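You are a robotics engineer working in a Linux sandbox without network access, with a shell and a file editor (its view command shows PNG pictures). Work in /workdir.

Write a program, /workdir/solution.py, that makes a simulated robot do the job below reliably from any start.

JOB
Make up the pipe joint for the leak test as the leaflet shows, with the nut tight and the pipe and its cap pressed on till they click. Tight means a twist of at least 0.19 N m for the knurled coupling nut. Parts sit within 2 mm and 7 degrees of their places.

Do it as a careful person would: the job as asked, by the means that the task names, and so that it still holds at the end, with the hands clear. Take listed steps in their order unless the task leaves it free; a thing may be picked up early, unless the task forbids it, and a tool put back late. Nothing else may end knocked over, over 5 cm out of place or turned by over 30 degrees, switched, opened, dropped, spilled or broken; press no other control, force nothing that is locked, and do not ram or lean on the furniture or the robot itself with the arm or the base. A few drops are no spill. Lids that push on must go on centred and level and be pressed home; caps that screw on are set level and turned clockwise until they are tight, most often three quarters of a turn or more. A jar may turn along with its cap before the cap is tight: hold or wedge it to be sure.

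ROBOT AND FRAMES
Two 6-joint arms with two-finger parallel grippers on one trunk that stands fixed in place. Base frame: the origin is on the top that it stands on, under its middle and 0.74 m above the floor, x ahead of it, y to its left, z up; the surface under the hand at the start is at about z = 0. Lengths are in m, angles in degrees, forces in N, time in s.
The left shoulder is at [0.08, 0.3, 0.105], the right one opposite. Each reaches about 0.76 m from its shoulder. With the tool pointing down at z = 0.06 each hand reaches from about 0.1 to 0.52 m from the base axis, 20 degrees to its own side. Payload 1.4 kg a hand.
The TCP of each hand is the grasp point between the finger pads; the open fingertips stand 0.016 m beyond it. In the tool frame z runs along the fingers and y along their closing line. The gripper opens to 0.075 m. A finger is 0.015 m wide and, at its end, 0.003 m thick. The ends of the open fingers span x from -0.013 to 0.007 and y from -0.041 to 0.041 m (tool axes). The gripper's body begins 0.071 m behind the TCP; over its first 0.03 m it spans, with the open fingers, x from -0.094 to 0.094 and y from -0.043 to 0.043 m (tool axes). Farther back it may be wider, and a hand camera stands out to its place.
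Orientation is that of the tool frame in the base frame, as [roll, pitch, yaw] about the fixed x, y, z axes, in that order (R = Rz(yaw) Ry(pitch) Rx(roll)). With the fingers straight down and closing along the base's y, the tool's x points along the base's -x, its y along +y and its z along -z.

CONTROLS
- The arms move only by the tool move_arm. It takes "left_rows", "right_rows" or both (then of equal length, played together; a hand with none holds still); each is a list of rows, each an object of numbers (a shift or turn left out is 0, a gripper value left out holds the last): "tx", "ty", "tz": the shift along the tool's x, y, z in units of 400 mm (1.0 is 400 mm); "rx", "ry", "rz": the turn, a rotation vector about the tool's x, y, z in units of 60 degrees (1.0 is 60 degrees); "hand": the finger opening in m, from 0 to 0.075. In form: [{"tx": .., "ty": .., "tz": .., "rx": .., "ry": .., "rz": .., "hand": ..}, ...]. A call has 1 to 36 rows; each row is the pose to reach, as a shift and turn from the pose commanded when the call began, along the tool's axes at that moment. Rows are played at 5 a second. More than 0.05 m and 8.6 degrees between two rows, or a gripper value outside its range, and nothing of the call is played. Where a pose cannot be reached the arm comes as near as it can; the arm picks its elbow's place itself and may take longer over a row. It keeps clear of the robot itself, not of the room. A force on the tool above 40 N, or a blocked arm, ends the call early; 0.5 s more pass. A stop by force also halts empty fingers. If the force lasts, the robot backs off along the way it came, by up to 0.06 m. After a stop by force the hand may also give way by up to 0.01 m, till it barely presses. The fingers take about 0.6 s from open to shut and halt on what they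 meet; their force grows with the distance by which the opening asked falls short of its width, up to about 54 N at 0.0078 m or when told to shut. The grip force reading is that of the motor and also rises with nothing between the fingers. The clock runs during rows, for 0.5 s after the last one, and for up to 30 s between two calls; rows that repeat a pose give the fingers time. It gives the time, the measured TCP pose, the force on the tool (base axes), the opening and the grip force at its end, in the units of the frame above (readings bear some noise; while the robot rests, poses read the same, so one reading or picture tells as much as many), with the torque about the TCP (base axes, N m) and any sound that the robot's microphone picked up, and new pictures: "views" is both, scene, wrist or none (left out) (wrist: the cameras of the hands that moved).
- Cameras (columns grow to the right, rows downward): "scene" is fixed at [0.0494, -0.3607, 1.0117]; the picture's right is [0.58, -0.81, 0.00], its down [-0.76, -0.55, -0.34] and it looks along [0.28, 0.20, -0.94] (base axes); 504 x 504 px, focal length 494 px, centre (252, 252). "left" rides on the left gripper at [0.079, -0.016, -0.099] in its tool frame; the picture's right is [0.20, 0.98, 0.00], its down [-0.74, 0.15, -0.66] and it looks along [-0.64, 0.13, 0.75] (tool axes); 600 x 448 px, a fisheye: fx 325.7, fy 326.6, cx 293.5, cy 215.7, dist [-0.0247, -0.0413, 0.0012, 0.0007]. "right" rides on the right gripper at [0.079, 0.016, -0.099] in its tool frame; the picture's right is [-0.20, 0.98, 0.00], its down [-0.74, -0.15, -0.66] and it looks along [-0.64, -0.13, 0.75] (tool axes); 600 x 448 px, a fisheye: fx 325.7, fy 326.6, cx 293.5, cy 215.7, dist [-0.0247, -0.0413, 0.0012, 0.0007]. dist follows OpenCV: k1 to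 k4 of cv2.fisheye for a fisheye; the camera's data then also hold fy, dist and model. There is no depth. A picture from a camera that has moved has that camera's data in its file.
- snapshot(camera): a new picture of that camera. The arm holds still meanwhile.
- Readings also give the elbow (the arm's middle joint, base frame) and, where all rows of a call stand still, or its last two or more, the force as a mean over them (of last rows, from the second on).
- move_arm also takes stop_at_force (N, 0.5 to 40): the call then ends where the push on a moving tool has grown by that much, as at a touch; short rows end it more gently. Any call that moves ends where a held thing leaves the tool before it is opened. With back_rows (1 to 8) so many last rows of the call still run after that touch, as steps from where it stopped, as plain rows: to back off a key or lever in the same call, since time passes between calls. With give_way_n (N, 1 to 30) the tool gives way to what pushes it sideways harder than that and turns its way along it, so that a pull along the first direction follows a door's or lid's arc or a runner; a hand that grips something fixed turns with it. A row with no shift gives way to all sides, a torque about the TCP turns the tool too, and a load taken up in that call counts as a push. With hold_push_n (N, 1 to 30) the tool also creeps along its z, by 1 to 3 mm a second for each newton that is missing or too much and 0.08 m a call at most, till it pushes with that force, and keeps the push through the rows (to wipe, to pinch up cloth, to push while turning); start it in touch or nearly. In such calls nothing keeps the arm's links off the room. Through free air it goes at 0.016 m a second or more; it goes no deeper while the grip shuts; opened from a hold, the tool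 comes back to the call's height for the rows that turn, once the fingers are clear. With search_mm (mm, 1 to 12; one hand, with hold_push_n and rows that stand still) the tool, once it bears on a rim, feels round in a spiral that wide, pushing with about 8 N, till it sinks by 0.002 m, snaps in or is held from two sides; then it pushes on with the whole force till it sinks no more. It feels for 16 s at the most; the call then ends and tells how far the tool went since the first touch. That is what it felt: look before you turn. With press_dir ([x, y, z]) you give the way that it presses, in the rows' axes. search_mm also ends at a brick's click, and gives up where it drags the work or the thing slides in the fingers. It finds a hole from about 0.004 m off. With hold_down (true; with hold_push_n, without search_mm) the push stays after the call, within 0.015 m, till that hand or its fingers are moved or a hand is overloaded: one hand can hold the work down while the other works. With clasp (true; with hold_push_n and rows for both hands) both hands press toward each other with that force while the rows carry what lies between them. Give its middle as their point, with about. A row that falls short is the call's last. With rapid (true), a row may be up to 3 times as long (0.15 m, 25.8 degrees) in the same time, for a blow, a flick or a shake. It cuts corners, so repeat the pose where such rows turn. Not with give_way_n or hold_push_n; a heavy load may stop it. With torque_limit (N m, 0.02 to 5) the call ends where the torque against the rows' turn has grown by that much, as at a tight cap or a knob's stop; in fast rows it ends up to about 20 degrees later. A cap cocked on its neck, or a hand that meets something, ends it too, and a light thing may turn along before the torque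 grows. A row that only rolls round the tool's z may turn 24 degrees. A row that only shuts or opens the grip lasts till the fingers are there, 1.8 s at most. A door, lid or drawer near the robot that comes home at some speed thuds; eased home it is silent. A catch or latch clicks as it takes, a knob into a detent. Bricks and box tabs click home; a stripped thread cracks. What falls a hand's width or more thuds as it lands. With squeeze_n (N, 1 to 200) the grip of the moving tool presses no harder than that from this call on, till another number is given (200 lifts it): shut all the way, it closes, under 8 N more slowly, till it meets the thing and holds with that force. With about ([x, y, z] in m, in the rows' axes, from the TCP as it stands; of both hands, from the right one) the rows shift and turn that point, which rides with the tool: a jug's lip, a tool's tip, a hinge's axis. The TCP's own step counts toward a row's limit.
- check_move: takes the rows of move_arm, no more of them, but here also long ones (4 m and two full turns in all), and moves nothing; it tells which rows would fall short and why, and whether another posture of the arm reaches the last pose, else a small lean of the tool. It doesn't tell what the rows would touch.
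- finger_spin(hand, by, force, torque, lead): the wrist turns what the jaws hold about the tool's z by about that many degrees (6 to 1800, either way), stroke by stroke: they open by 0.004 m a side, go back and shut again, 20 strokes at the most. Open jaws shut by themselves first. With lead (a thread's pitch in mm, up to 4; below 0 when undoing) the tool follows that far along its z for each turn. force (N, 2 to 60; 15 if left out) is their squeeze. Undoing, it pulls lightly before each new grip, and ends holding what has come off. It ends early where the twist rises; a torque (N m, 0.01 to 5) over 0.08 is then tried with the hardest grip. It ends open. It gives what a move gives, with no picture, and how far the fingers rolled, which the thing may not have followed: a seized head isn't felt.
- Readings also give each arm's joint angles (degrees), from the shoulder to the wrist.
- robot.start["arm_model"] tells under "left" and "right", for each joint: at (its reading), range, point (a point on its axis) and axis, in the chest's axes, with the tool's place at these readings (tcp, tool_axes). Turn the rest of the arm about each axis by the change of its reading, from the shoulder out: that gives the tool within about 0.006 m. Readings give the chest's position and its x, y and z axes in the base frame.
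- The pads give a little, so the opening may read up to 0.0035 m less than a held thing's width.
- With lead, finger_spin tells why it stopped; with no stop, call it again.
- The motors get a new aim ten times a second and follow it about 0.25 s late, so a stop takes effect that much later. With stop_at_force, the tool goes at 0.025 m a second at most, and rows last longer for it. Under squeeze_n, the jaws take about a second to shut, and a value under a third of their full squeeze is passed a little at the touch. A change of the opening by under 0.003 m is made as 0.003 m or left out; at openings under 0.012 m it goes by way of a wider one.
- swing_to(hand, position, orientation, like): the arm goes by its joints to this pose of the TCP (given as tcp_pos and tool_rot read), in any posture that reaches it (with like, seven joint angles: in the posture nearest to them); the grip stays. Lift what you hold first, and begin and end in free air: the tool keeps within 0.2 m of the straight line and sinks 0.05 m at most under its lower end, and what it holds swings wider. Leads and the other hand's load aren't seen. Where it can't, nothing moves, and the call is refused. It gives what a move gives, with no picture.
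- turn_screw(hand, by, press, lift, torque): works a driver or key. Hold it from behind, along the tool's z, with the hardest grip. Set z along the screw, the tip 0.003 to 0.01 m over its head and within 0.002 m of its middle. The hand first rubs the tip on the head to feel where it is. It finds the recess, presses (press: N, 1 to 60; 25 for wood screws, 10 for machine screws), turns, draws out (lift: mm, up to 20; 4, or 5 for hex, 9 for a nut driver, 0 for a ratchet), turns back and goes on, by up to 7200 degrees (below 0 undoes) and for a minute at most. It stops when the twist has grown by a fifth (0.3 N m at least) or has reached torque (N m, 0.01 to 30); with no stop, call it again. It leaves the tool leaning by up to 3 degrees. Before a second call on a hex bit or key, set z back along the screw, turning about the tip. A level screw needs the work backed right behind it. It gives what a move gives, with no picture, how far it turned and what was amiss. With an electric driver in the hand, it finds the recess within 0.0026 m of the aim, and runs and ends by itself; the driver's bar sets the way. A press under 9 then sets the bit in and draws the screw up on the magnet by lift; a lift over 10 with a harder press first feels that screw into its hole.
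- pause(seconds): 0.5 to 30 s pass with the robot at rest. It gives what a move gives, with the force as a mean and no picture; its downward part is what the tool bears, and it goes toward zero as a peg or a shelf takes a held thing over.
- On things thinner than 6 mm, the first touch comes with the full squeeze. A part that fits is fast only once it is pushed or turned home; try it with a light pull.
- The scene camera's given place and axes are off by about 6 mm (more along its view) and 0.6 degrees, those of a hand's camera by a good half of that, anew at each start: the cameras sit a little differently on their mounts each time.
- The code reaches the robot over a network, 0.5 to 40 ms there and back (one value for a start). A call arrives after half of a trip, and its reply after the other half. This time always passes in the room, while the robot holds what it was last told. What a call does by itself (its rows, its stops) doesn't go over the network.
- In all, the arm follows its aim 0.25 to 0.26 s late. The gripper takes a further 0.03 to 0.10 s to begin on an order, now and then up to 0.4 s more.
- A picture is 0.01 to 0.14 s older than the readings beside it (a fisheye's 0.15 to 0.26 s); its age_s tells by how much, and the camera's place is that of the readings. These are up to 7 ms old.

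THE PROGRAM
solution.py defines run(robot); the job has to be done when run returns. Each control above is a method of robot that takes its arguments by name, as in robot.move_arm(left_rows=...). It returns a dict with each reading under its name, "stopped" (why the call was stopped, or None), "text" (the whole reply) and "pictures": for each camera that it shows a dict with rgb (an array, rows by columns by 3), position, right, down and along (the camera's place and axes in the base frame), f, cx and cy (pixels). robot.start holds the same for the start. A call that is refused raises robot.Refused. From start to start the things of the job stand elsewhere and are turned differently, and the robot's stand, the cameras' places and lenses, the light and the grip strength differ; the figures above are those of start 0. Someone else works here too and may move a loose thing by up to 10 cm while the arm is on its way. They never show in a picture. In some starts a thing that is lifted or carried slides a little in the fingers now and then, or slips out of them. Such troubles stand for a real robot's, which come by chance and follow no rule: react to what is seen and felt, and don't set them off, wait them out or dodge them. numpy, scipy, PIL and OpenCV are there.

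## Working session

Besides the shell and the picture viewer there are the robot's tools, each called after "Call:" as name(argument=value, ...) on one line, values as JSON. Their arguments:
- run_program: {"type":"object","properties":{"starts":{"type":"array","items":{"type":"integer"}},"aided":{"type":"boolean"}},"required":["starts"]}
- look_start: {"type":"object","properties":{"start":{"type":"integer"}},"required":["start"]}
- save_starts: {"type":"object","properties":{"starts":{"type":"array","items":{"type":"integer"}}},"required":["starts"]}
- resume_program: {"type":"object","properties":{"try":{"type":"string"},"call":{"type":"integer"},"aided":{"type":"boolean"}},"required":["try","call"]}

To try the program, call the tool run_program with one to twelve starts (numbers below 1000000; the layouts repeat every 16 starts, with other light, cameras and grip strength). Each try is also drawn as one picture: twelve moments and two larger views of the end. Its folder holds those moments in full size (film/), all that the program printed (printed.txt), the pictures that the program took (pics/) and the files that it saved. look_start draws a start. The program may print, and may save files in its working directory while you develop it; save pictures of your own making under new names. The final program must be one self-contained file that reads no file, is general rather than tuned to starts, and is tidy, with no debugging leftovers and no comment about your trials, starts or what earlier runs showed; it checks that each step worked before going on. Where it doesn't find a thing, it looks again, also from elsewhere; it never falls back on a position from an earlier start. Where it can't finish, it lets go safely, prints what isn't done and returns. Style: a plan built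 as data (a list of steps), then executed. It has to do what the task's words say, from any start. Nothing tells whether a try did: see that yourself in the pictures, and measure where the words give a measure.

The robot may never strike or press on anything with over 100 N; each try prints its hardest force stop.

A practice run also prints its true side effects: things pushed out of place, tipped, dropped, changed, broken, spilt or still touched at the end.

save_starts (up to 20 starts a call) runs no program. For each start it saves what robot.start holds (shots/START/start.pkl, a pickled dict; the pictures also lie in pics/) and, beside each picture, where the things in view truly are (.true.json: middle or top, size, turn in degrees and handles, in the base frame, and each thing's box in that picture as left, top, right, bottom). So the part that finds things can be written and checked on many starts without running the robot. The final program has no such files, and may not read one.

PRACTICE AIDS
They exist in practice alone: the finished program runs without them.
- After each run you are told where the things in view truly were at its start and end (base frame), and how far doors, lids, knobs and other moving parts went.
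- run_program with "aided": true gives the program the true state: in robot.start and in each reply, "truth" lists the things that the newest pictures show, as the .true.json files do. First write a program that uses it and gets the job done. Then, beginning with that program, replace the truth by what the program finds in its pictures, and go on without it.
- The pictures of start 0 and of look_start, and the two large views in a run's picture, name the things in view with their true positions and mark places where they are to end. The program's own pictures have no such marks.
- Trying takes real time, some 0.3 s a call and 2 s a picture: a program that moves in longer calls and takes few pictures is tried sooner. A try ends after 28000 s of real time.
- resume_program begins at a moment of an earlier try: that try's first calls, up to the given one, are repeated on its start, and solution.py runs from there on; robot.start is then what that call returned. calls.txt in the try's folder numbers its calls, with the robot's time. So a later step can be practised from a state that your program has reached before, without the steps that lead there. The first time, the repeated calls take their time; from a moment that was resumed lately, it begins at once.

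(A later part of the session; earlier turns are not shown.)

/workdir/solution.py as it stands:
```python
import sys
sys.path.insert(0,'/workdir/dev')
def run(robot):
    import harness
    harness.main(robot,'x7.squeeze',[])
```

```bash
cd /workdir; ls; wc -l src/*; cat dev/build.py; cat src/a_head.py src/b_shapes.py
```

```text
dev
pics
runs
shots
solution.py
src
start0
   97 src/a_head.py
  231 src/b_shapes.py
  269 src/c_vision.py
  207 src/d_belief.py
  151 src/e_hand.py
  138 src/f_scene.py
  244 src/g_job.py
  286 src/h_joint.py
 1623 total
import glob,sys
src=''.join(open(f).read() for f in sorted(glob.glob('/workdir/src/[a-z]_*.py')))
open('/workdir/dev/sol.py','w').write(src)
if len(sys.argv)>1 and sys.argv[1]=='final': open('/workdir/solution.py','w').write(src)
else:
    open('/workdir/solution.py','w').write(f'''import sys
sys.path.insert(0,'/workdir/dev')
def run(robot):
    import harness
    harness.main(robot,{sys.argv[1]!r},{sys.argv[2:]!r})
''')
import cv2
import numpy as np
from scipy import ndimage
from scipy.spatial.transform import Rotation

MM = 0.001
DEG = np.pi / 180
UP = np.array([0.0, 0.0, 1.0])


# ---------------------------------------------------------------- geometry

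def unit(v):
    v = np.asarray(v, float)
    return v / np.maximum(np.linalg.norm(v, axis=-1, keepdims=True), 1e-12)


def turn(vector):
    return cv2.Rodrigues(np.array(vector, float))[0]


def rotvec(R):
    sine = np.array([R[2, 1] - R[1, 2], R[0, 2] - R[2, 0], R[1, 0] - R[0, 1]]) / 2
    size, cosine = np.linalg.norm(sine), (np.trace(R) - 1) / 2
    if cosine < -0.99:
        return Rotation.from_matrix(R).as_rotvec()
    return sine * np.arctan2(size, cosine) / max(size, 1e-12)


def angle_between(a, b):
    return float(np.degrees(np.arccos(np.clip(unit(a) @ unit(b), -1, 1))))


def aligning(a, b):
    """The shortest turn that takes direction a to direction b."""
    return turn(unit(np.cross(a, b)) * np.radians(angle_between(a, b)))


class Pose:
    """A place p and a turn R."""

    def __init__(self, p=(0, 0, 0), R=None):
        self.p = np.array(p, float)
        self.R = np.eye(3) if R is None else np.array(R, float)

    def __matmul__(self, other):
        return Pose(self.R @ other.p + self.p, self.R @ other.R)

    def __call__(self, points):
        return np.asarray(points, float) @ self.R.T + self.p

    def inv(self):
        return Pose(-self.R.T @ self.p, self.R.T)

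    def moved(self, step):
        """Shifted by step[:3] and turned about its own origin by step[3:], in the outer axes."""
        return Pose(self.p + step[:3], turn(step[3:]) @ self.R)

    def shifted(self, shift):
        return Pose(self.p + shift, self.R)

    def minus(self, other):
        return np.concatenate([self.p - other.p, rotvec(self.R @ other.R.T)])

    @property
    def axis(self):
        return self.R[:, 2]


def hinge(point, vector):
    """A turn by a rotation vector about a point."""
    R = turn(vector)
    return Pose(point - R @ point, R)


def lever(arm):
    """Takes a small shift and turn of one point to those of a point that lies arm away on the same body."""
    x, y, z = arm
    matrix = np.eye(6)
    matrix[:3, 3:] = [[0, z, -y], [-z, 0, x], [y, -x, 0]]
    return matrix


def twice(R):
    matrix = np.zeros((6, 6))
    matrix[:3, :3] = matrix[3:, 3:] = R
    return matrix


def circle(radius, height, count):
    phi = np.linspace(0, 2 * np.pi, count, endpoint=False)
    return np.c_[radius * np.cos(phi), radius * np.sin(phi), np.full(count, height)]


def spread(across, up, tilt, yaw=0.001):
    """Standard deviations, given in mm and degrees, for the six ways that a thing may lie off."""
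    return np.r_[np.array([across, across, up]) * MM, np.array([tilt, tilt, yaw]) * DEG]


# ---------------------------------------------------------------- shapes

# Colour channels; each reads higher on its material than on what surrounds it.
LIGHT, DARK, RED, BLUE, BRASS = range(5)
CHANNELS = np.array([[0.30, 0.50, 0.20], [-0.30, -0.50, -0.20], [0.9, -0.6, -0.3],
                     [-0.7, 0.0, 0.7], [0.5, 0.3, -0.8]], np.float32)
GAMMAS = np.array([2.1, 2.1, 1.6, 1.6, 1.6], np.float32)
CONTRAST = np.array([0.03, 0.03, 0.05, 0.05, 0.04])
PLATE_CURVES = 1000
SIGHT = 0.5


class Edges:
    """Edge points, the way along each, the way into its stronger side, its channel and its curve."""
    FIELDS = ("point", "along", "inward", "channel", "curve", "tag")

    def __init__(self, *values):
        for name, value in zip(self.FIELDS, values):
            setattr(self, name, np.asarray(value))

    def __getitem__(self, keep):
        return Edges(*(getattr(self, name)[keep] for name in self.FIELDS))

    def __len__(self):
        return len(self.point)

    @staticmethod
    def join(parts):
        return Edges(*(np.concatenate([getattr(e, name) for e in parts]) for name in Edges.FIELDS))

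    def placed(self, pose):
        return Edges(pose(self.point), self.along @ pose.R.T, self.inward @ pose.R.T,
                     self.channel, self.curve, self.tag)


class Turned:
    """A solid of revolution about z, from a closed profile that runs up its outer wall.

    A corner is (radius, height, marks) in mm. Its marks say what to look for in a picture:
    o  its circle where that is an outline,     h  the same, as the lit rim of a dark hole,
    c  its circle where it is a crease,         s  the outline of the wall up to the next corner,
    b  its circle as the foot of a brass stud,  n  circle and wall are of brass.
    """

    def __init__(self, channel, corners):
        self.channel = channel
        self.marks = [c[2] for c in corners]
        self.set_profile(np.array([c[:2] for c in corners], float) * MM)

    def set_profile(self, rz):
        self.rz = rz
        self.run = unit(np.roll(rz, -1, 0) - rz)
        self.normal = np.c_[self.run[:, 1], -self.run[:, 0]]
        self.radius, self.height = rz[:, 0].max(), rz[:, 1].max()

    def edges(self, eye, spacing):
        parts = []
        for i, marks in enumerate(self.marks):
            channel = BRASS if "n" in marks else self.channel
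            if set(marks) & set("ohcb"):
                parts.append(self._circle(i, marks, channel, eye, spacing))
            if "s" in marks:
                parts += self._wall(i, channel, eye, spacing)
        found = Edges.join(parts)
        return found[~self.hides(found.point + 0.15 * MM * found.tag[:, 3:], eye)]

    def _circle(self, i, marks, channel, eye, spacing):
        r, z = self.rz[i]
        phi = np.linspace(0, 2 * np.pi, max(12, int(2 * np.pi * r / spacing)), endpoint=False)
        out = np.c_[np.cos(phi), np.sin(phi), 0 * phi]

        def spun(v):
            return v[0] * out + v[1] * UP

        point = spun((r, z))
        view = unit(eye - point)
        before, after = ((spun(self.normal[k]) * view).sum(1) for k in (i - 1, i))
        crease = (before > 0) & (after > 0)
        outline = before * after < 0
        after_is_lit = self.normal[i, 1] > self.normal[i - 1, 1]
        if "b" in marks:
            keep, use_after, channels = crease, crease, np.full(len(phi), BRASS)
        else:
            keep = (outline & bool(set(marks) & set("oh"))) | (crease & ("c" in marks))
            use_after = np.where(crease, after_is_lit, after > 0)
            channels = np.where(crease | ("h" in marks), LIGHT, channel)
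        inward = np.where(use_after[:, None], spun(self.run[i]), -spun(self.run[i - 1]))
        lift = spun(unit(self.normal[i] + self.normal[i - 1]))
        tag = np.c_[np.full(len(phi), i), 0 * phi, phi, lift]
        return Edges(point, np.cross(UP, out), inward, channels, 4 * i + crease, tag)[keep]

    def _wall(self, i, channel, eye, spacing):
        a, b = self.rz[i], self.rz[(i + 1) % len(self.rz)]
        nr, nz = self.normal[i]
        reach = nr * np.hypot(eye[0], eye[1])
        lean = nr * a[0] + nz * (a[1] - eye[2])
        if abs(lean) >= abs(reach):
            return []
        count = max(1, int(np.linalg.norm(b - a) / spacing))
        share = (np.arange(count) + 0.5) / count
        rz = a + share[:, None] * (b - a)
        parts = []
        for side in (0, 1):
            phi = np.arctan2(eye[1], eye[0]) + (2 * side - 1) * np.arccos(lean / reach)
            out = np.array([np.cos(phi), np.sin(phi), 0])
            one = np.ones((count, 1))
            normal = one * (nr * out + nz * UP)
            parts.append(Edges(rz[:, :1] * out + rz[:, 1:] * UP, one * (self.run[i, 0] * out + self.run[i, 1] * UP),
                               -normal, np.full(count, channel), np.full(count, 4 * i + 2 + side),
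                               np.c_[one * i, share, one * phi, normal]))
        return parts

    def hides(self, points, eye):
        """Which of the points have this solid between them and the eye."""
        d = eye - points
        hit = np.zeros(len(points), bool)
        dd, pd, pp = (d[:, :2] ** 2).sum(1), (points[:, :2] * d[:, :2]).sum(1), (points[:, :2] ** 2).sum(1)
        with np.errstate(divide="ignore", invalid="ignore"):
            for (r0, z0), (r1, z1) in zip(self.rz, np.roll(self.rz, -1, 0)):
                if abs(z1 - z0) < 1e-5:
                    s = (z0 - points[:, 2]) / d[:, 2]
                    r2 = pp + s * (2 * pd + s * dd)
                    hit |= (s > 0) & (s < 1) & (r2 >= min(r0, r1) ** 2) & (r2 <= max(r0, r1) ** 2)
                elif max(r0, r1) > 0:
                    k = (r1 - r0) / (z1 - z0)
                    e, f = r0 + k * (points[:, 2] - z0), k * d[:, 2]
                    a, b = dd - f * f, pd - e * f
                    root = np.sqrt(b * b - a * (pp - e * e))
                    for s in ((root - b) / a, (-root - b) / a):
                        z = points[:, 2] + s * d[:, 2]
                        hit |= (s > 0) & (s < 1) & (z >= min(z0, z1)) & (z <= max(z0, z1))
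        return hit


class Plate:
    """A flat box that lies on the table; sizes in mm."""

    def __init__(self, length, width, height, channel):
        self.half = np.array([length, width]) * MM / 2
        self.height, self.channel = height * MM, channel
        self.radius = float(np.linalg.norm(self.half))

    def edges(self, eye, spacing):
        parts = []
        for i, out in enumerate(np.array([[1.0, 0, 0], [0, 1, 0], [-1, 0, 0], [0, -1, 0]])):
            along = np.cross(UP, out)
            depth, span = self.half[i % 2], self.half[1 - i % 2] - 3 * MM
            s = np.linspace(-span, span, max(4, int(span / spacing)))[:, None]
            one = np.ones_like(s)
            facing = (eye @ out - depth) / np.linalg.norm(eye - depth * out)
            if not -0.02 < facing < 0.12:
                near = facing > 0
                line = (depth + (0 if near else 0.3 * MM)) * out + s * along + self.height * UP
                parts.append(Edges(line, one * along, -one * out, np.full(len(s), LIGHT if near else self.channel),
                                   np.full(len(s), PLATE_CURVES + i), np.c_[one * i, s, one * 0, one * out]))
        return Edges.join(parts)

    def hides(self, points, eye):
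        return np.zeros(len(points), bool)


class Stand:
    """The fitting on its plate."""

    def __init__(self, plate, fitting):
        self.plate, self.fitting = plate, fitting
        self.radius, self.height = plate.radius, fitting.height

    def edges(self, eye, spacing):
        plate = self.plate.edges(eye, spacing)
        return Edges.join([plate[~self.fitting.hides(plate.point, eye)], self.fitting.edges(eye, spacing)])

    def hides(self, points, eye):
        return self.fitting.hides(points, eye)


class Fingertips:
    """The outlines of the two wide open fingertips as the hand's own camera sees them; mm in the tool frame."""

    def __init__(self, *outlines):
        parts = []
        for n, corners in enumerate(np.array(o) * MM for o in outlines):
            for i, (a, b) in enumerate(zip(corners[:-1], corners[1:])):
                count = max(1, int(np.linalg.norm((b - a)[1:]) / MM))
                points = a + (np.arange(count)[:, None] + 0.5) / count * (b - a)
                along = np.tile(unit(b - a), (count, 1))
                parts.append(Edges(points, along, np.cross(points - MOUNT.p, along), np.full(count, DARK),
                                   np.full(count, 10 * n + i), np.zeros((count, 6))))
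        self.all = Edges.join(parts)
        self.radius = self.height = 0.04

    def edges(self, eye, spacing):
        return self.all

    def hides(self, points, eye):
        return np.zeros(len(points), bool)


def torus(middle, half_width, half_height, lift):
    a = np.linspace(0, 2 * np.pi, 16, endpoint=False) + np.pi / 16
    return [(middle + half_width * np.cos(t), lift + half_height * np.sin(t), "os") for t in a]


MOUNT = Pose(np.array([79.5, 16.3, -98.2]) * MM, turn([-0.5148, -0.6325, 1.6896]))
FINGER_HULLS = [np.array(h) * MM for h in (
    [(7, 0, 17), (7, 3, 17), (-3, 0, 19), (-13, 0, 14), (-33, 0, -12), (7, 9, -12), (7, 0, -12)],
    [(7, 0, -11), (7, 9, -11), (-33, 0, -11), (-48, 0, -35), (-48, 0, -70), (8, 0, -70), (8, 29, -65), (6, 29, -46)])]
LEFT_TIP = [(5.6, -43.67, 0.8), (5.6, -40.56, 18.5), (4.6, -37.92, 18.45), (-1.35, -37.5, 18.0),
            (-5.26, -37.5, 17.2), (-9.83, -37.5, 12.8)]
RIGHT_TIP = [(-11.4, 38.8, 23.9), (-1.4, 38.42, 22.5), (4.6, 38.07, 19.85), (5.6, 40.36, 18.8), (5.6, 43.88, -1.3)]
FITTING = Turned(DARK, [(0, 21, ""), (26, 21, ""), (26, 33, ""), (19.3, 33, "s"), (20.1, 68, ""), (21.6, 68, "s"),
                        (21.1, 85, "oc"), (17.8, 84.4, "hc"), (17.5, 66, ""), (13, 66, ""), (13, 40, ""), (0, 40, "")])
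SHAPES = {
    "fingertips": Fingertips(LEFT_TIP, RIGHT_TIP),
    "stand": Stand(Plate(127.6, 127.6, 21.7, LIGHT), FITTING),
    "fitting": FITTING,
    "board": Plate(168.9, 188.9, 7.6, DARK),
    "pipe": Turned(BLUE, [(10.5, 0.5, ""), (12.6, 0.5, "os"), (12.6, 119.9, "o"), (10.9, 120.3, "hc")]),
    "seal": Turned(RED, torus(14.9, 1.9, 2.4, 3.0)),
    "thrust ring": Turned(DARK, [(13.1, 0.7, "o"), (16.75, 0.7, "os"), (16.85, 11.95, "oc"), (13.1, 11.5, "oc")]),
    "grip ring": Turned(LIGHT, [(12.7, 0.3, ""), (17.2, 0.3, "os"), (17.2, 3.4, "os"), (15.35, 13, "o"),
                                (12.7, 13, "hc")]),
    "liner": Turned(BRASS, [(7.2, 0.7, ""), (9.5, 0.7, "os"), (9.85, 25, ""), (12.2, 25, "s"), (12.2, 27, "o"),
                            (7.2, 27.1, "hc")]),
    "nut": Turned(BLUE, [(21.5, 0.5, ""), (27, 0.5, "os"), (27.2, 33.6, "os"), (19.7, 42, "o"), (13.5, 42, "hc"),
                         (13.5, 38, ""), (21.5, 28, "")]),
    "cap": Turned(DARK, [(13, 0, ""), (19.3, 0, "os"), (19.45, 31.1, "oc"), (16.4, 33.9, "o"), (4.8, 34.2, "bns"),
                         (4.1, 45.4, "on"), (0, 45.4, ""), (0, 28, ""), (13, 28, "")]),
}
```

```bash
cd /workdir; cat src/c_vision.py src/d_belief.py
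```

```text
# ---------------------------------------------------------------- pictures

class Thing:
    """A shape at a pose: in the base frame, or in the tool frame while it is held.

    It was expected at its first pose, give or take doubt (six standard deviations, in the frame about).
    """

    def __init__(self, kind, pose, doubt=spread(0.001, 0.001, 0.001), held=False, about=None):
        self.kind, self.shape, self.held = kind, SHAPES[kind], held
        self.pose = self.expected = pose
        about = about or Pose(pose.p)
        self.firmness = twice(about.R.T) @ lever(about.p - pose.p) / np.asarray(doubt)[:, None]
        self.match = self.support = 0.0

    def at(self, pose):
        return Thing(self.kind, pose)

    def may_hide(self, other, eye):
        if isinstance(self.shape, (Plate, Fingertips)):
            return False
        middles = [t.pose(t.shape.height / 2 * UP) - eye for t in (self, other)]
        sizes = [np.hypot(t.shape.radius, t.shape.height / 2) / np.linalg.norm(m) for t, m in zip((self, other), middles)]
        return angle_between(*middles) * DEG < np.arcsin(np.minimum(sizes, 1)).sum()

    def hides(self, points, eye):
        back = self.pose.inv()
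        return self.shape.hides(back(points), back(eye))


class View:
    """One picture, its lens and the pose of its camera (x right, y down, z along the view)."""

    def __init__(self, picture):
        self.rgb = np.asarray(picture["rgb"])
        axes = np.array([picture["right"], picture["down"], picture["along"]], float).T
        self.pose = Pose(picture["position"], Rotation.from_matrix(axes).as_matrix())
        self.focal = np.array([picture["f"], picture.get("fy", picture["f"])], float)
        self.centre = np.array([picture["cx"], picture["cy"]], float)
        self.dist = np.array(picture["dist"], float) if picture.get("model") == "fisheye" else None
        self.size = np.array(self.rgb.shape[1::-1])
        v, u = np.indices(self.rgb.shape[:2])
        self.rim = (np.hypot(u - self.centre[0], v - self.centre[1]) > 285).astype(np.uint8)
        self.hand, self.blind = np.zeros_like(self.rim), self.rim
        self.maps, self._gradients = self._channel_maps(), {}

    def _channel_maps(self):
        """The picture, white-balanced and levelled on its bright greys, in each colour channel."""
        rgb = self.rgb.astype(np.float32)
        sample = rgb[::4, ::4].reshape(-1, 3)
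        sample = sample[sample.max(1) < 250]
        level = sample.mean(1)
        white = np.median(sample[level >= np.percentile(level, 65)], 0)
        self.colour = (rgb / white * (white.mean() / max(white.mean(), 150.0))).astype(np.float32)
        return np.stack([self.colour ** g @ w for w, g in zip(CHANNELS, GAMMAS)], -1)

    def _bend(self, theta):
        t2, k = theta * theta, self.dist
        return 1 + t2 * (k[0] + t2 * (k[1] + t2 * (k[2] + t2 * k[3])))

    def pixels(self, local):
        if self.dist is None:
            return local[..., :2] / np.maximum(local[..., 2:], 1e-6) * self.focal + self.centre
        r = np.maximum(np.hypot(local[..., 0], local[..., 1]), 1e-12)
        theta = np.minimum(np.arctan2(r, local[..., 2]), 1.4)
        return local[..., :2] * (theta * self._bend(theta) / r)[..., None] * self.focal + self.centre

    def project(self, points):
        return self.pixels((np.asarray(points, float) - self.pose.p) @ self.pose.R)

    def rays(self, uv):
        m = (np.asarray(uv, float) - self.centre) / self.focal
        if self.dist is None:
            return unit(np.concatenate([m, np.ones_like(m[..., :1])], -1)) @ self.pose.R.T
        d = np.maximum(np.linalg.norm(m, axis=-1, keepdims=True), 1e-12)
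        theta = d
        for _ in range(10):
            theta = np.minimum(d / self._bend(theta), 1.4)
        return np.concatenate([m * np.sin(theta) / d, np.cos(theta)], -1) @ self.pose.R.T

    def on_level(self, uv, z):
        rays = self.rays(uv)
        return self.pose.p + rays * (z - self.pose.p[2]) / np.minimum(rays[..., 2:], -1e-3)

    def blind_to_hand(self, opening, mount):
        """Marks the pixels that the gripper covers."""
        self.hand = np.zeros_like(self.rim)
        for side in (-1, 1):
            for hull in FINGER_HULLS:
                corners = (hull + [0, opening / 2, 0]) * [1, side, 1]
                pixels = np.round(self.pixels(mount.inv()(corners))).astype(np.int32)
                cv2.fillConvexPoly(self.hand, cv2.convexHull(pixels), 1)
        self.hand[int(self.centre[1]) + 120:] = 1
        self.hand = cv2.dilate(self.hand, np.ones((13, 13), np.uint8))
        self.blind = self.rim | self.hand

    def shows(self, uv, margin=3):
        inside = ((uv >= margin) & (uv <= self.size - 1 - margin)).all(-1)
        at = np.clip(np.round(uv), 0, self.size - 1).astype(int)
        return inside & (self.blind[at[..., 1], at[..., 0]] == 0)

    def read(self, uv, channel):
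        """Interpolated values at uv (points, samples, 2), each point in its own channel."""
        x = np.clip(uv[..., 0], 0, self.size[0] - 1.001)
        y = np.clip(uv[..., 1], 0, self.size[1] - 1.001)
        i, j = x.astype(int), y.astype(int)
        x, y, c, m = x - i, y - j, channel[:, None], self.maps
        return (m[j, i, c] * (1 - x) + m[j, i + 1, c] * x) * (1 - y) + (m[j + 1, i, c] * (1 - x) + m[j + 1, i + 1, c] * x) * y

    def tone(self, pose, radius, height):
        """The brightness of the darker part of a circle about a pose's axis."""
        uv = self.project(pose(circle(radius, height, 48)))
        uv = np.round(uv[self.shows(uv)]).astype(int)
        return float(np.percentile(self.colour[uv[:, 1], uv[:, 0]].mean(1), 30)) if len(uv) else 1.0

    def outline(self, thing, others=(), spacing_px=3.0):
        """The edges of a thing that the camera can see, their pixels and their inward normals."""
        eye = self.pose.p
        spacing = spacing_px * np.linalg.norm(thing.pose.p - eye) / self.focal[0]
        edges = thing.shape.edges(thing.pose.inv()(eye), spacing).placed(thing.pose)
        uv = self.project(edges.point)
        keep = self.shows(uv)
        edges, uv = edges[keep], uv[keep]
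        along = unit(self.project(edges.point + 1e-4 * edges.along) - uv)
        normal = np.c_[-along[:, 1], along[:, 0]]
        normal *= np.sign(((self.project(edges.point + 1e-4 * edges.inward) - uv) * normal).sum(1))[:, None]
        keep = np.ones(len(uv), bool)
        for other in others:
            if other is not thing and len(uv) and other.may_hide(thing, eye):
                keep &= ~other.hides(edges.point + 0.3 * MM * unit(eye - edges.point), eye)
        return edges[keep], uv[keep], normal[keep]

    def slopes(self, edges, uv, normal, reach):
        """How steeply each point's channel rises along its normal, pooled with its neighbours on the curve."""
        offsets = np.arange(-reach - 2, reach + 2.01, 0.5)
        line = uv[:, None] + offsets[:, None] * normal[:, None]
        side = np.c_[-normal[:, 1], normal[:, 0]][:, None]
        values = sum(self.read(line + k * side, edges.channel) for k in (-1, 0, 1)) / 3
        slope = 2 * ndimage.gaussian_filter1d(values, 1.6, axis=1, order=1, mode="nearest")
        gamma = GAMMAS[edges.channel]
        light = self.read(line[:, ::2], np.full(len(uv), LIGHT)).mean(1) ** (1 / GAMMAS[LIGHT])
        slope *= self.shows(line, 1) / (gamma * np.maximum(light, 0.15) ** (gamma - 1))[:, None]
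        joined = ((np.diff(edges.curve) == 0) & (np.linalg.norm(np.diff(uv, axis=0), axis=1) < 15))[:, None]
        pooled, count = slope.copy(), np.ones((len(uv), 1))
        pooled[1:] += 0.6 * joined * slope[:-1]
        pooled[:-1] += 0.6 * joined * slope[1:]
        count[1:] += 0.6 * joined
        count[:-1] += 0.6 * joined
        return offsets[3:-3], (pooled / count)[:, 3:-3]

    def find_edges(self, edges, uv, normal, reach):
        """For each point, how far along its normal the real edge lies, and how well that shows (0 to 1)."""
        offsets, slope = self.slopes(edges, uv, normal, reach)
        left, mid, right = slope[:, :-2], slope[:, 1:-1], slope[:, 2:]
        peaks = np.where((mid >= left) & (mid > right) & (mid > 0), mid, 0)
        best = np.argmax(peaks * np.exp(-0.5 * (offsets[1:-1] / (0.7 * reach)) ** 2), 1)
        rows = np.arange(len(uv))
        a, b, c = left[rows, best], mid[rows, best], right[rows, best]
        shift = offsets[1:-1][best] + 0.25 * np.clip((a - c) / np.minimum(a - 2 * b + c, -1e-9), -1, 1)
        return shift, np.clip((peaks[rows, best] - 0.003) / 0.02, 0, 1)

    def shift_rates(self, points, normal):
        """Pixels along the normal for each metre that a point moves along x, y and z."""
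        uv = self.project(points)
        return np.stack([((self.project(points + 1e-5 * e) - uv) * normal).sum(1) / 1e-5 for e in np.eye(3)], 1)

    def sight(self, thing, others, reach, held=False):
        """Measures a thing against its edges: (pose in the camera's frame, firmness, firmness times the shift seen).

        Sets the thing's match (the share of its visible outline that lies on an edge) and support (in points).
        """
        self.blind = self.rim if held else self.rim | self.hand
        edges, uv, normal = self.outline(thing, others)
        thing.match = thing.support = 0.0
        if len(uv) < 10:
            return None
        shift, weight = self.find_edges(edges, uv, normal, reach)
        rates = self.shift_rates(edges.point, normal)
        J = np.c_[rates @ self.pose.R, np.cross(edges.point - thing.pose.p, rates) @ self.pose.R]
        curves, index = np.unique(edges.curve, return_inverse=True)
        member = np.eye(len(curves))[index]
        scale = np.linalg.norm(rates, axis=1) @ member / member.sum(0)
        bias = np.hypot(0.2, scale * np.where(curves >= PLATE_CURVES, 0.35 * MM, 0.1 * MM))
        J = np.c_[J, member]
        loose = reach / scale.mean() * np.r_[np.ones(3), np.full(3, 1 / max(thing.shape.radius, thing.shape.height))]
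        prior = np.diag(np.r_[loose, bias] ** -2.0)
        step = np.zeros(J.shape[1])
        for _ in range(4):
            w = weight / (1 + ((shift - J @ step) / (reach / 3)) ** 2) / (0.35 * reach) ** 2
            H, g = J.T @ (J * w[:, None]), J.T @ (w * shift)
            step = np.linalg.solve(H + prior, g)
        thing.support = float((np.minimum(2 * weight, 1) * (np.abs(shift) < 1.2)).sum())
        thing.match = thing.support / len(uv)
        gain = np.linalg.solve((H + prior)[6:, 6:], np.c_[H[6:, :6], g[6:]])
        values, vectors = np.linalg.eigh(H[:6, :6] - H[:6, 6:] @ gain[:, :6])
        root = np.sqrt(np.maximum(values, 1e-6))
        target = vectors.T @ (g[:6] - H[:6, 6:] @ gain[:, 6]) / root * (values > 1e-3)
        return self.pose.inv() @ thing.pose, root[:, None] * vectors.T, target

    def gradients(self, blur):
        """Each channel's slope along the columns and rows, blurred and taken against the light there."""
        if blur not in self._gradients:
            maps = cv2.GaussianBlur(self.maps, (0, 0), blur)
            light = np.maximum(maps[..., LIGHT:LIGHT + 1], 1e-6) ** (1 / GAMMAS[LIGHT])
            level = GAMMAS * np.maximum(light, 0.15) ** (GAMMAS - 1) / (blur * (1 - (self.rim | self.hand))[..., None] + 1e-9)
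            self._gradients[blur] = [np.gradient(maps, axis=axis) / level for axis in (1, 0)]
        return self._gradients[blur]

    def scan(self, kind, middle, radius, height, yaws=(0,), blur=1.5, others=(), count=4):
        """The upright poses within radius of middle whose outlines follow the picture's edges best."""
        self.blind = self.rim | self.hand
        along_u, along_v = self.gradients(blur)
        cell, found = 0.04, []
        cells = cell * np.arange(-np.ceil(radius / cell - 0.5), np.ceil(radius / cell - 0.5) + 0.5)
        for x, y in ((x, y) for x in cells for y in cells if np.hypot(x, y) < radius + 0.7 * cell):
            place = np.array([middle[0] + x, middle[1] + y, height])
            distance = np.linalg.norm(place - self.pose.p)
            if distance > SIGHT or not self.shows(self.project(place), -40):
                continue
            steps = np.linspace(-cell / 2, cell / 2, int(cell * self.focal[0] / distance / blur) + 2)
            shifts = np.stack(np.meshgrid(steps, steps), -1).reshape(-1, 2)
            for yaw in yaws:
                pose = Pose(place, turn(yaw * UP))
                edges, uv, normal = self.outline(Thing(kind, pose), others, 2 + 2 * blur)
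                if len(uv) < 8:
                    continue
                rates = np.stack([(self.project(edges.point + MM * e) - uv) / MM for e in np.eye(3)[:2]])
                at = np.clip(np.round(uv + np.tensordot(shifts, rates, 1)), 0, self.size - 1).astype(int)
                where = at[..., 1], at[..., 0], edges.channel
                slope = along_u[where] * normal[:, 0] + along_v[where] * normal[:, 1]
                score = np.clip(slope / CONTRAST[edges.channel], -0.5, 1).sum(1) / (len(uv) + 12)
                found.append((score.max(), pose.shifted(np.r_[shifts[score.argmax()], 0])))
        best = []
        for _, pose in sorted(found, key=lambda f: -f[0]):
            if len(best) < count and all(np.linalg.norm(pose.minus(b) * [1, 1, 1, 0, 0, 0.03]) > 0.008 for b in best):
                best.append(pose)
        return best

    def dark_plate(self, plate, middle, radius):
        """The pose near middle at which a plate best covers what is dark, with light table around it."""
        self.blind = self.rim | self.hand
        cell = 0.005
        steps = cell * np.arange(-round(radius / cell), round(radius / cell) + 1)
        ground = np.stack(np.meshgrid(steps + middle[0], steps + middle[1], plate.height), -1)[:, :, 0]
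        uv = self.project(ground)
        at = np.clip(np.round(uv), 0, self.size - 1).astype(int)
        light = cv2.blur(self.colour.mean(2), (3, 3))[at[..., 1], at[..., 0]]
        shown = self.shows(uv) & (np.linalg.norm(ground - self.pose.p, axis=-1) < SIGHT)
        dark = shown * np.clip((0.78 - light / np.percentile(np.r_[light[shown], 1], 70)) / 0.08, -1, 1)
        patch = np.stack(np.meshgrid(*[cell * np.arange(-32, 33)] * 2), -1)
        scores = []
        for R in (turn(yaw * DEG * UP) for yaw in range(0, 180, 4)):
            outside = (np.abs(patch @ R[:2, :2]) - plate.half).max(-1)
            kernel = (outside < 0) - 2.0 * ((outside > 0) & (outside < 0.025))
            score = cv2.filter2D(dark, -1, kernel, borderType=cv2.BORDER_CONSTANT)
            scores.append((score.max(), Pose(ground.reshape(-1, 3)[score.argmax()] * [1, 1, 0], R)))
        return max(scores, key=lambda entry: entry[0])[1]

    def refine(self, thing, reaches, others=()):
        """Draws one thing onto the edges with the camera held fixed."""
        for reach in reaches:
            sighting = self.sight(thing, others, reach, thing.held)
            if sighting is None:
                return
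            A = np.vstack([sighting[1] @ twice(self.pose.R.T), thing.firmness])
            b = np.r_[sighting[2], thing.firmness @ thing.expected.minus(thing.pose)]
            thing.pose = thing.pose.moved(np.linalg.lstsq(A, b, rcond=None)[0])


# ---------------------------------------------------------------- where the hand and the things truly are

JOINTS = [0, 1, 3, 4, 5, 6]
# With its elbow straighter than this, the arm sways.
LEAST_BEND = 48 * DEG
# What lies between the readings and the truth: each joint's offset, its sag under gravity (per N m)
# and its play; the base's shift and lean; the camera's shift and turn on its mount.
ERROR_MEAN = np.r_[np.zeros(6), np.array([0, 0.1, 0.07, 0.4, 0.2, 0]) * DEG,
                   np.array([-0.15, -0.06, -0.06, -0.08, -0.08, -0.08]) * DEG,
                   np.array([0, 0, -5]) * MM, np.array([0, -0.8, 0]) * DEG, np.zeros(6)]
ERROR_DOUBT = np.r_[np.array([0.001, 1.2, 1.2, 4, 3, 4]) * DEG, np.array([0.001, 0.1, 0.1, 0.4, 0.3, 0.001]) * DEG,
                    np.full(6, 0.12 * DEG), spread(0.001, 5, 0.5), spread(3, 3, 0.35, 0.35)]
ERRORS = len(ERROR_MEAN)
SLACK = spread(0.5, 0.5, 0.15, 0.15)


class Chain:
    """The arm's six joints as its model gives them."""

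    def __init__(self, model, chest):
        self.at, self.range = (np.radians(model[key])[JOINTS] for key in ("at", "range"))
        self.range[2, 0] = LEAST_BEND
        self.points = np.array(model["point"])[JOINTS] + chest
        self.axes = unit(np.array(model["axis"])[JOINTS])
        self.tool = Pose(np.array(model["tcp"]) + chest, Rotation.from_matrix(np.array(model["tool_axes"]).T).as_matrix())

    def frames(self, q):
        """A point on each joint's axis, the axes, and the tool."""
        link, points, axes = Pose(), [], []
        for point, axis, angle in zip(self.points, self.axes, q - self.at):
            points.append(link(point))
            axes.append(link.R @ axis)
            link = link @ hinge(point, axis * angle)
        return np.array(points), np.array(axes), link @ self.tool

    def solve(self, goal, q, margin=2 * DEG):
        """Joint angles near q that put the tool at goal, and by how much (m) they miss; the turn gives way first."""
        weight = np.r_[1, 1, 1, 0.02, 0.02, 0.02]
        low, high = self.range[:, 0] + margin, self.range[:, 1] - margin
        for _ in range(30):
            points, axes, tool = self.frames(q)
            miss = goal.minus(tool)
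            rates, free = joint_rates(points, axes, tool.p) * weight[:, None], np.ones(6, bool)
            for _ in range(2):
                used = rates * free
                step = np.linalg.solve(used.T @ used + 1e-6 * np.eye(6), used.T @ (weight * miss))
                free &= ~((q <= low) & (step < 0) | (q >= high) & (step > 0))
            before, q = q, np.clip(q + step / max(1, np.abs(step).max() / 0.3), low, high)
            if np.abs(q - before).max() < 2e-5:
                break
        return q, float(np.linalg.norm(miss * [1, 1, 1, 0.15, 0.15, 0.15]))


def joint_rates(points, axes, at):
    return np.hstack([np.cross(axes, at - points), axes]).T


class Posture:
    """The arm at joint angles q, with the tool as it is read and the side of its play that each joint leans on."""

    def __init__(self, chain, q, lean, tool=None):
        self.q, self.lean = q, lean
        self.points, self.axes, modelled = chain.frames(q)
        self.tool = tool or modelled
        p = self.points
        centres = np.array([p[0], (p[1] + p[2]) / 2, (p[2] + p[3]) / 2, p[4], p[5], modelled([-0.04, 0, -0.09])])
        weights = -9.81 * np.array([0, 1.5, 1.0, 0.45, 0.4, 0.6])[:, None] * UP
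        gravity = [np.cross(centres[i:] - p[i], weights[i:]).sum(0) @ self.axes[i] for i in range(6)]
        self.bends = np.hstack([np.eye(6), np.diag(gravity), np.diag(lean)])

    def error(self, errors):
        """Takes the tool as it is read to where it truly is."""
        total = Pose(errors[18:21], turn(errors[21:24]))
        for point, axis, angle in zip(self.points, self.axes, self.bends @ errors[:18]):
            total = total @ hinge(point, axis * angle)
        return total


class Shot:
    """What one picture told: for each thing, its pose in the camera's frame and how firmly that is known."""

    def __init__(self, posture, slack_doubt):
        self.posture, self.slack_doubt = posture, slack_doubt
        self.slack = np.zeros(6)
        self.sightings = {}


class Belief:
    """A least-squares fit of the arm's errors and the things' poses to all pictures so far."""

    def __init__(self, mount):
        self.given_mount = mount
        self.errors = ERROR_MEAN.copy()
        self.shots, self.things = [], []
        self.covariance, self.slot = np.diag(ERROR_DOUBT ** 2), {}

    @property
    def mount(self):
        return self.given_mount.moved(self.errors[24:])

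    def tool_of(self, shot):
        return (shot.posture.error(self.errors) @ shot.posture.tool).moved(shot.slack)

    def doubt(self, thing):
        i = self.slot.get(thing)
        return np.full(6, np.inf) if i is None else np.sqrt(np.diag(self.covariance)[i:i + 6])

    def _terms(self, shot, robust):
        """The shot's rows of the fit: the columns they use, their rates (slack last) and their misses."""
        tool, posture = self.tool_of(shot), shot.posture
        camera = tool @ self.mount
        rates = np.zeros((6, ERRORS + 6))
        rates[:, :18] = joint_rates(posture.points, posture.axes, posture.tool(self.mount.p)) @ posture.bends
        rates[:, 18:24] = lever(camera.p)
        rates[:, 24:ERRORS] = twice(tool.R)
        rates[:, ERRORS:] = lever(camera.p - tool.p)
        in_hand = np.zeros_like(rates)
        in_hand[:, 24:ERRORS] = np.eye(6)
        things = [thing for thing in shot.sightings if thing in self.slot]
        A, b = np.zeros((6 * len(things) + 6, ERRORS + 6 * len(things) + 6)), []
        for k, thing in enumerate(things):
            seen, firmness, target = shot.sightings[thing]
            eye, eye_rates = (self.mount, in_hand) if thing.held else (camera, rates)
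            miss = target - firmness @ (eye.inv() @ thing.pose).minus(seen)
            weight = (1 + miss @ miss / 16) ** -0.5 if robust else 1
            own = weight * firmness @ twice(eye.R.T)
            through_eye = -own @ lever(thing.pose.p - eye.p) @ eye_rates
            rows = slice(6 * k, 6 * k + 6)
            A[rows, :ERRORS], A[rows, -6:] = through_eye[:, :ERRORS], through_eye[:, ERRORS:]
            A[rows, ERRORS + 6 * k:ERRORS + 6 * k + 6] = own
            b.append(weight * miss)
        A[-6:, -6:] = np.diag(1 / shot.slack_doubt)
        columns = np.concatenate([np.arange(ERRORS)] + [self.slot[thing] + np.arange(6) for thing in things])
        return columns, A, np.concatenate(b + [-shot.slack / shot.slack_doubt])

    def _add(self, H, g, shot, robust):
        """Adds the shot to the normal equations with its slack eliminated; returns how to get that back."""
        columns, A, b = self._terms(shot, robust)
        N, n = A.T @ A, A.T @ b
        gain = np.linalg.solve(N[-6:, -6:], np.c_[N[-6:, :-6], n[-6:]])
        H[np.ix_(columns, columns)] += N[:-6, :-6] - N[:-6, -6:] @ gain[:, :-1]
        g[columns] += n[:-6] - N[:-6, -6:] @ gain[:, -1]
        return lambda step: gain[:, -1] - gain[:, :-1] @ step[columns]

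    def _past(self):
        self.slot = {thing: ERRORS + 6 * k for k, thing in enumerate(self.things)}
        size = ERRORS + 6 * len(self.things)
        H, g = np.zeros((size, size)), np.zeros(size)
        H[:ERRORS, :ERRORS] = np.diag(ERROR_DOUBT ** -2.0)
        g[:ERRORS] = (ERROR_MEAN - self.errors) / ERROR_DOUBT ** 2
        for thing, i in self.slot.items():
            block = thing.firmness.T @ thing.firmness
            H[i:i + 6, i:i + 6] = block
            g[i:i + 6] = block @ thing.expected.minus(thing.pose)
        return H, g, [(shot, self._add(H, g, shot, True)) for shot in self.shots]

    def _step(self, step):
        self.errors = self.errors + step[:ERRORS]
        for thing, i in self.slot.items():
            thing.pose = thing.pose.moved(step[i:i + 6])

    def settle(self, rounds=1):
        for _ in range(rounds):
            H, g, slacks = self._past()
            self.covariance = np.linalg.inv(H)
            step = self.covariance @ g
            self._step(step)
            for shot, slack_step in slacks:
                shot.slack = shot.slack + slack_step(step)

    def in_view(self, shot, view, things):
        """Sets the view's camera, and returns a stand-in for each thing at its place in the base frame."""
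        tool = self.tool_of(shot)
        view.pose = tool @ self.mount
        return {thing: thing.at(tool @ thing.pose if thing.held else thing.pose) for thing in things}

    def fit(self, shot, view, things, reaches, hiding=()):
        """Draws the things' outlines onto the picture's edges, seeking these over ever fewer pixels."""
        if shot in self.shots:
            self.shots.remove(shot)
        self.things += [thing for thing in things if thing not in self.things]
        past, pull, _ = self._past()
        for reach in reaches:
            placed = self.in_view(shot, view, list(things) + list(hiding))
            shot.sightings = {}
            for thing in things:
                narrow = thing.held and thing.kind != "fingertips"
                sighting = view.sight(placed[thing], placed.values(), min(reach, 3) if narrow else reach, thing.held)
                thing.match, thing.support = placed[thing].match, placed[thing].support
                if sighting and (reach > 3 or thing.match > 0.3):
                    shot.sightings[thing] = sighting
            H, g = past.copy(), pull.copy()
            slack_step = self._add(H, g, shot, False)
            step = np.linalg.solve(H, g)
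            pull = pull - past @ step
            self._step(step)
            shot.slack = shot.slack + slack_step(step)
        self.shots.append(shot)
        self.settle()
        self.in_view(shot, view, ())

    def forget(self, thing):
        if thing in self.things:
            self.things.remove(thing)
            self.settle()
```

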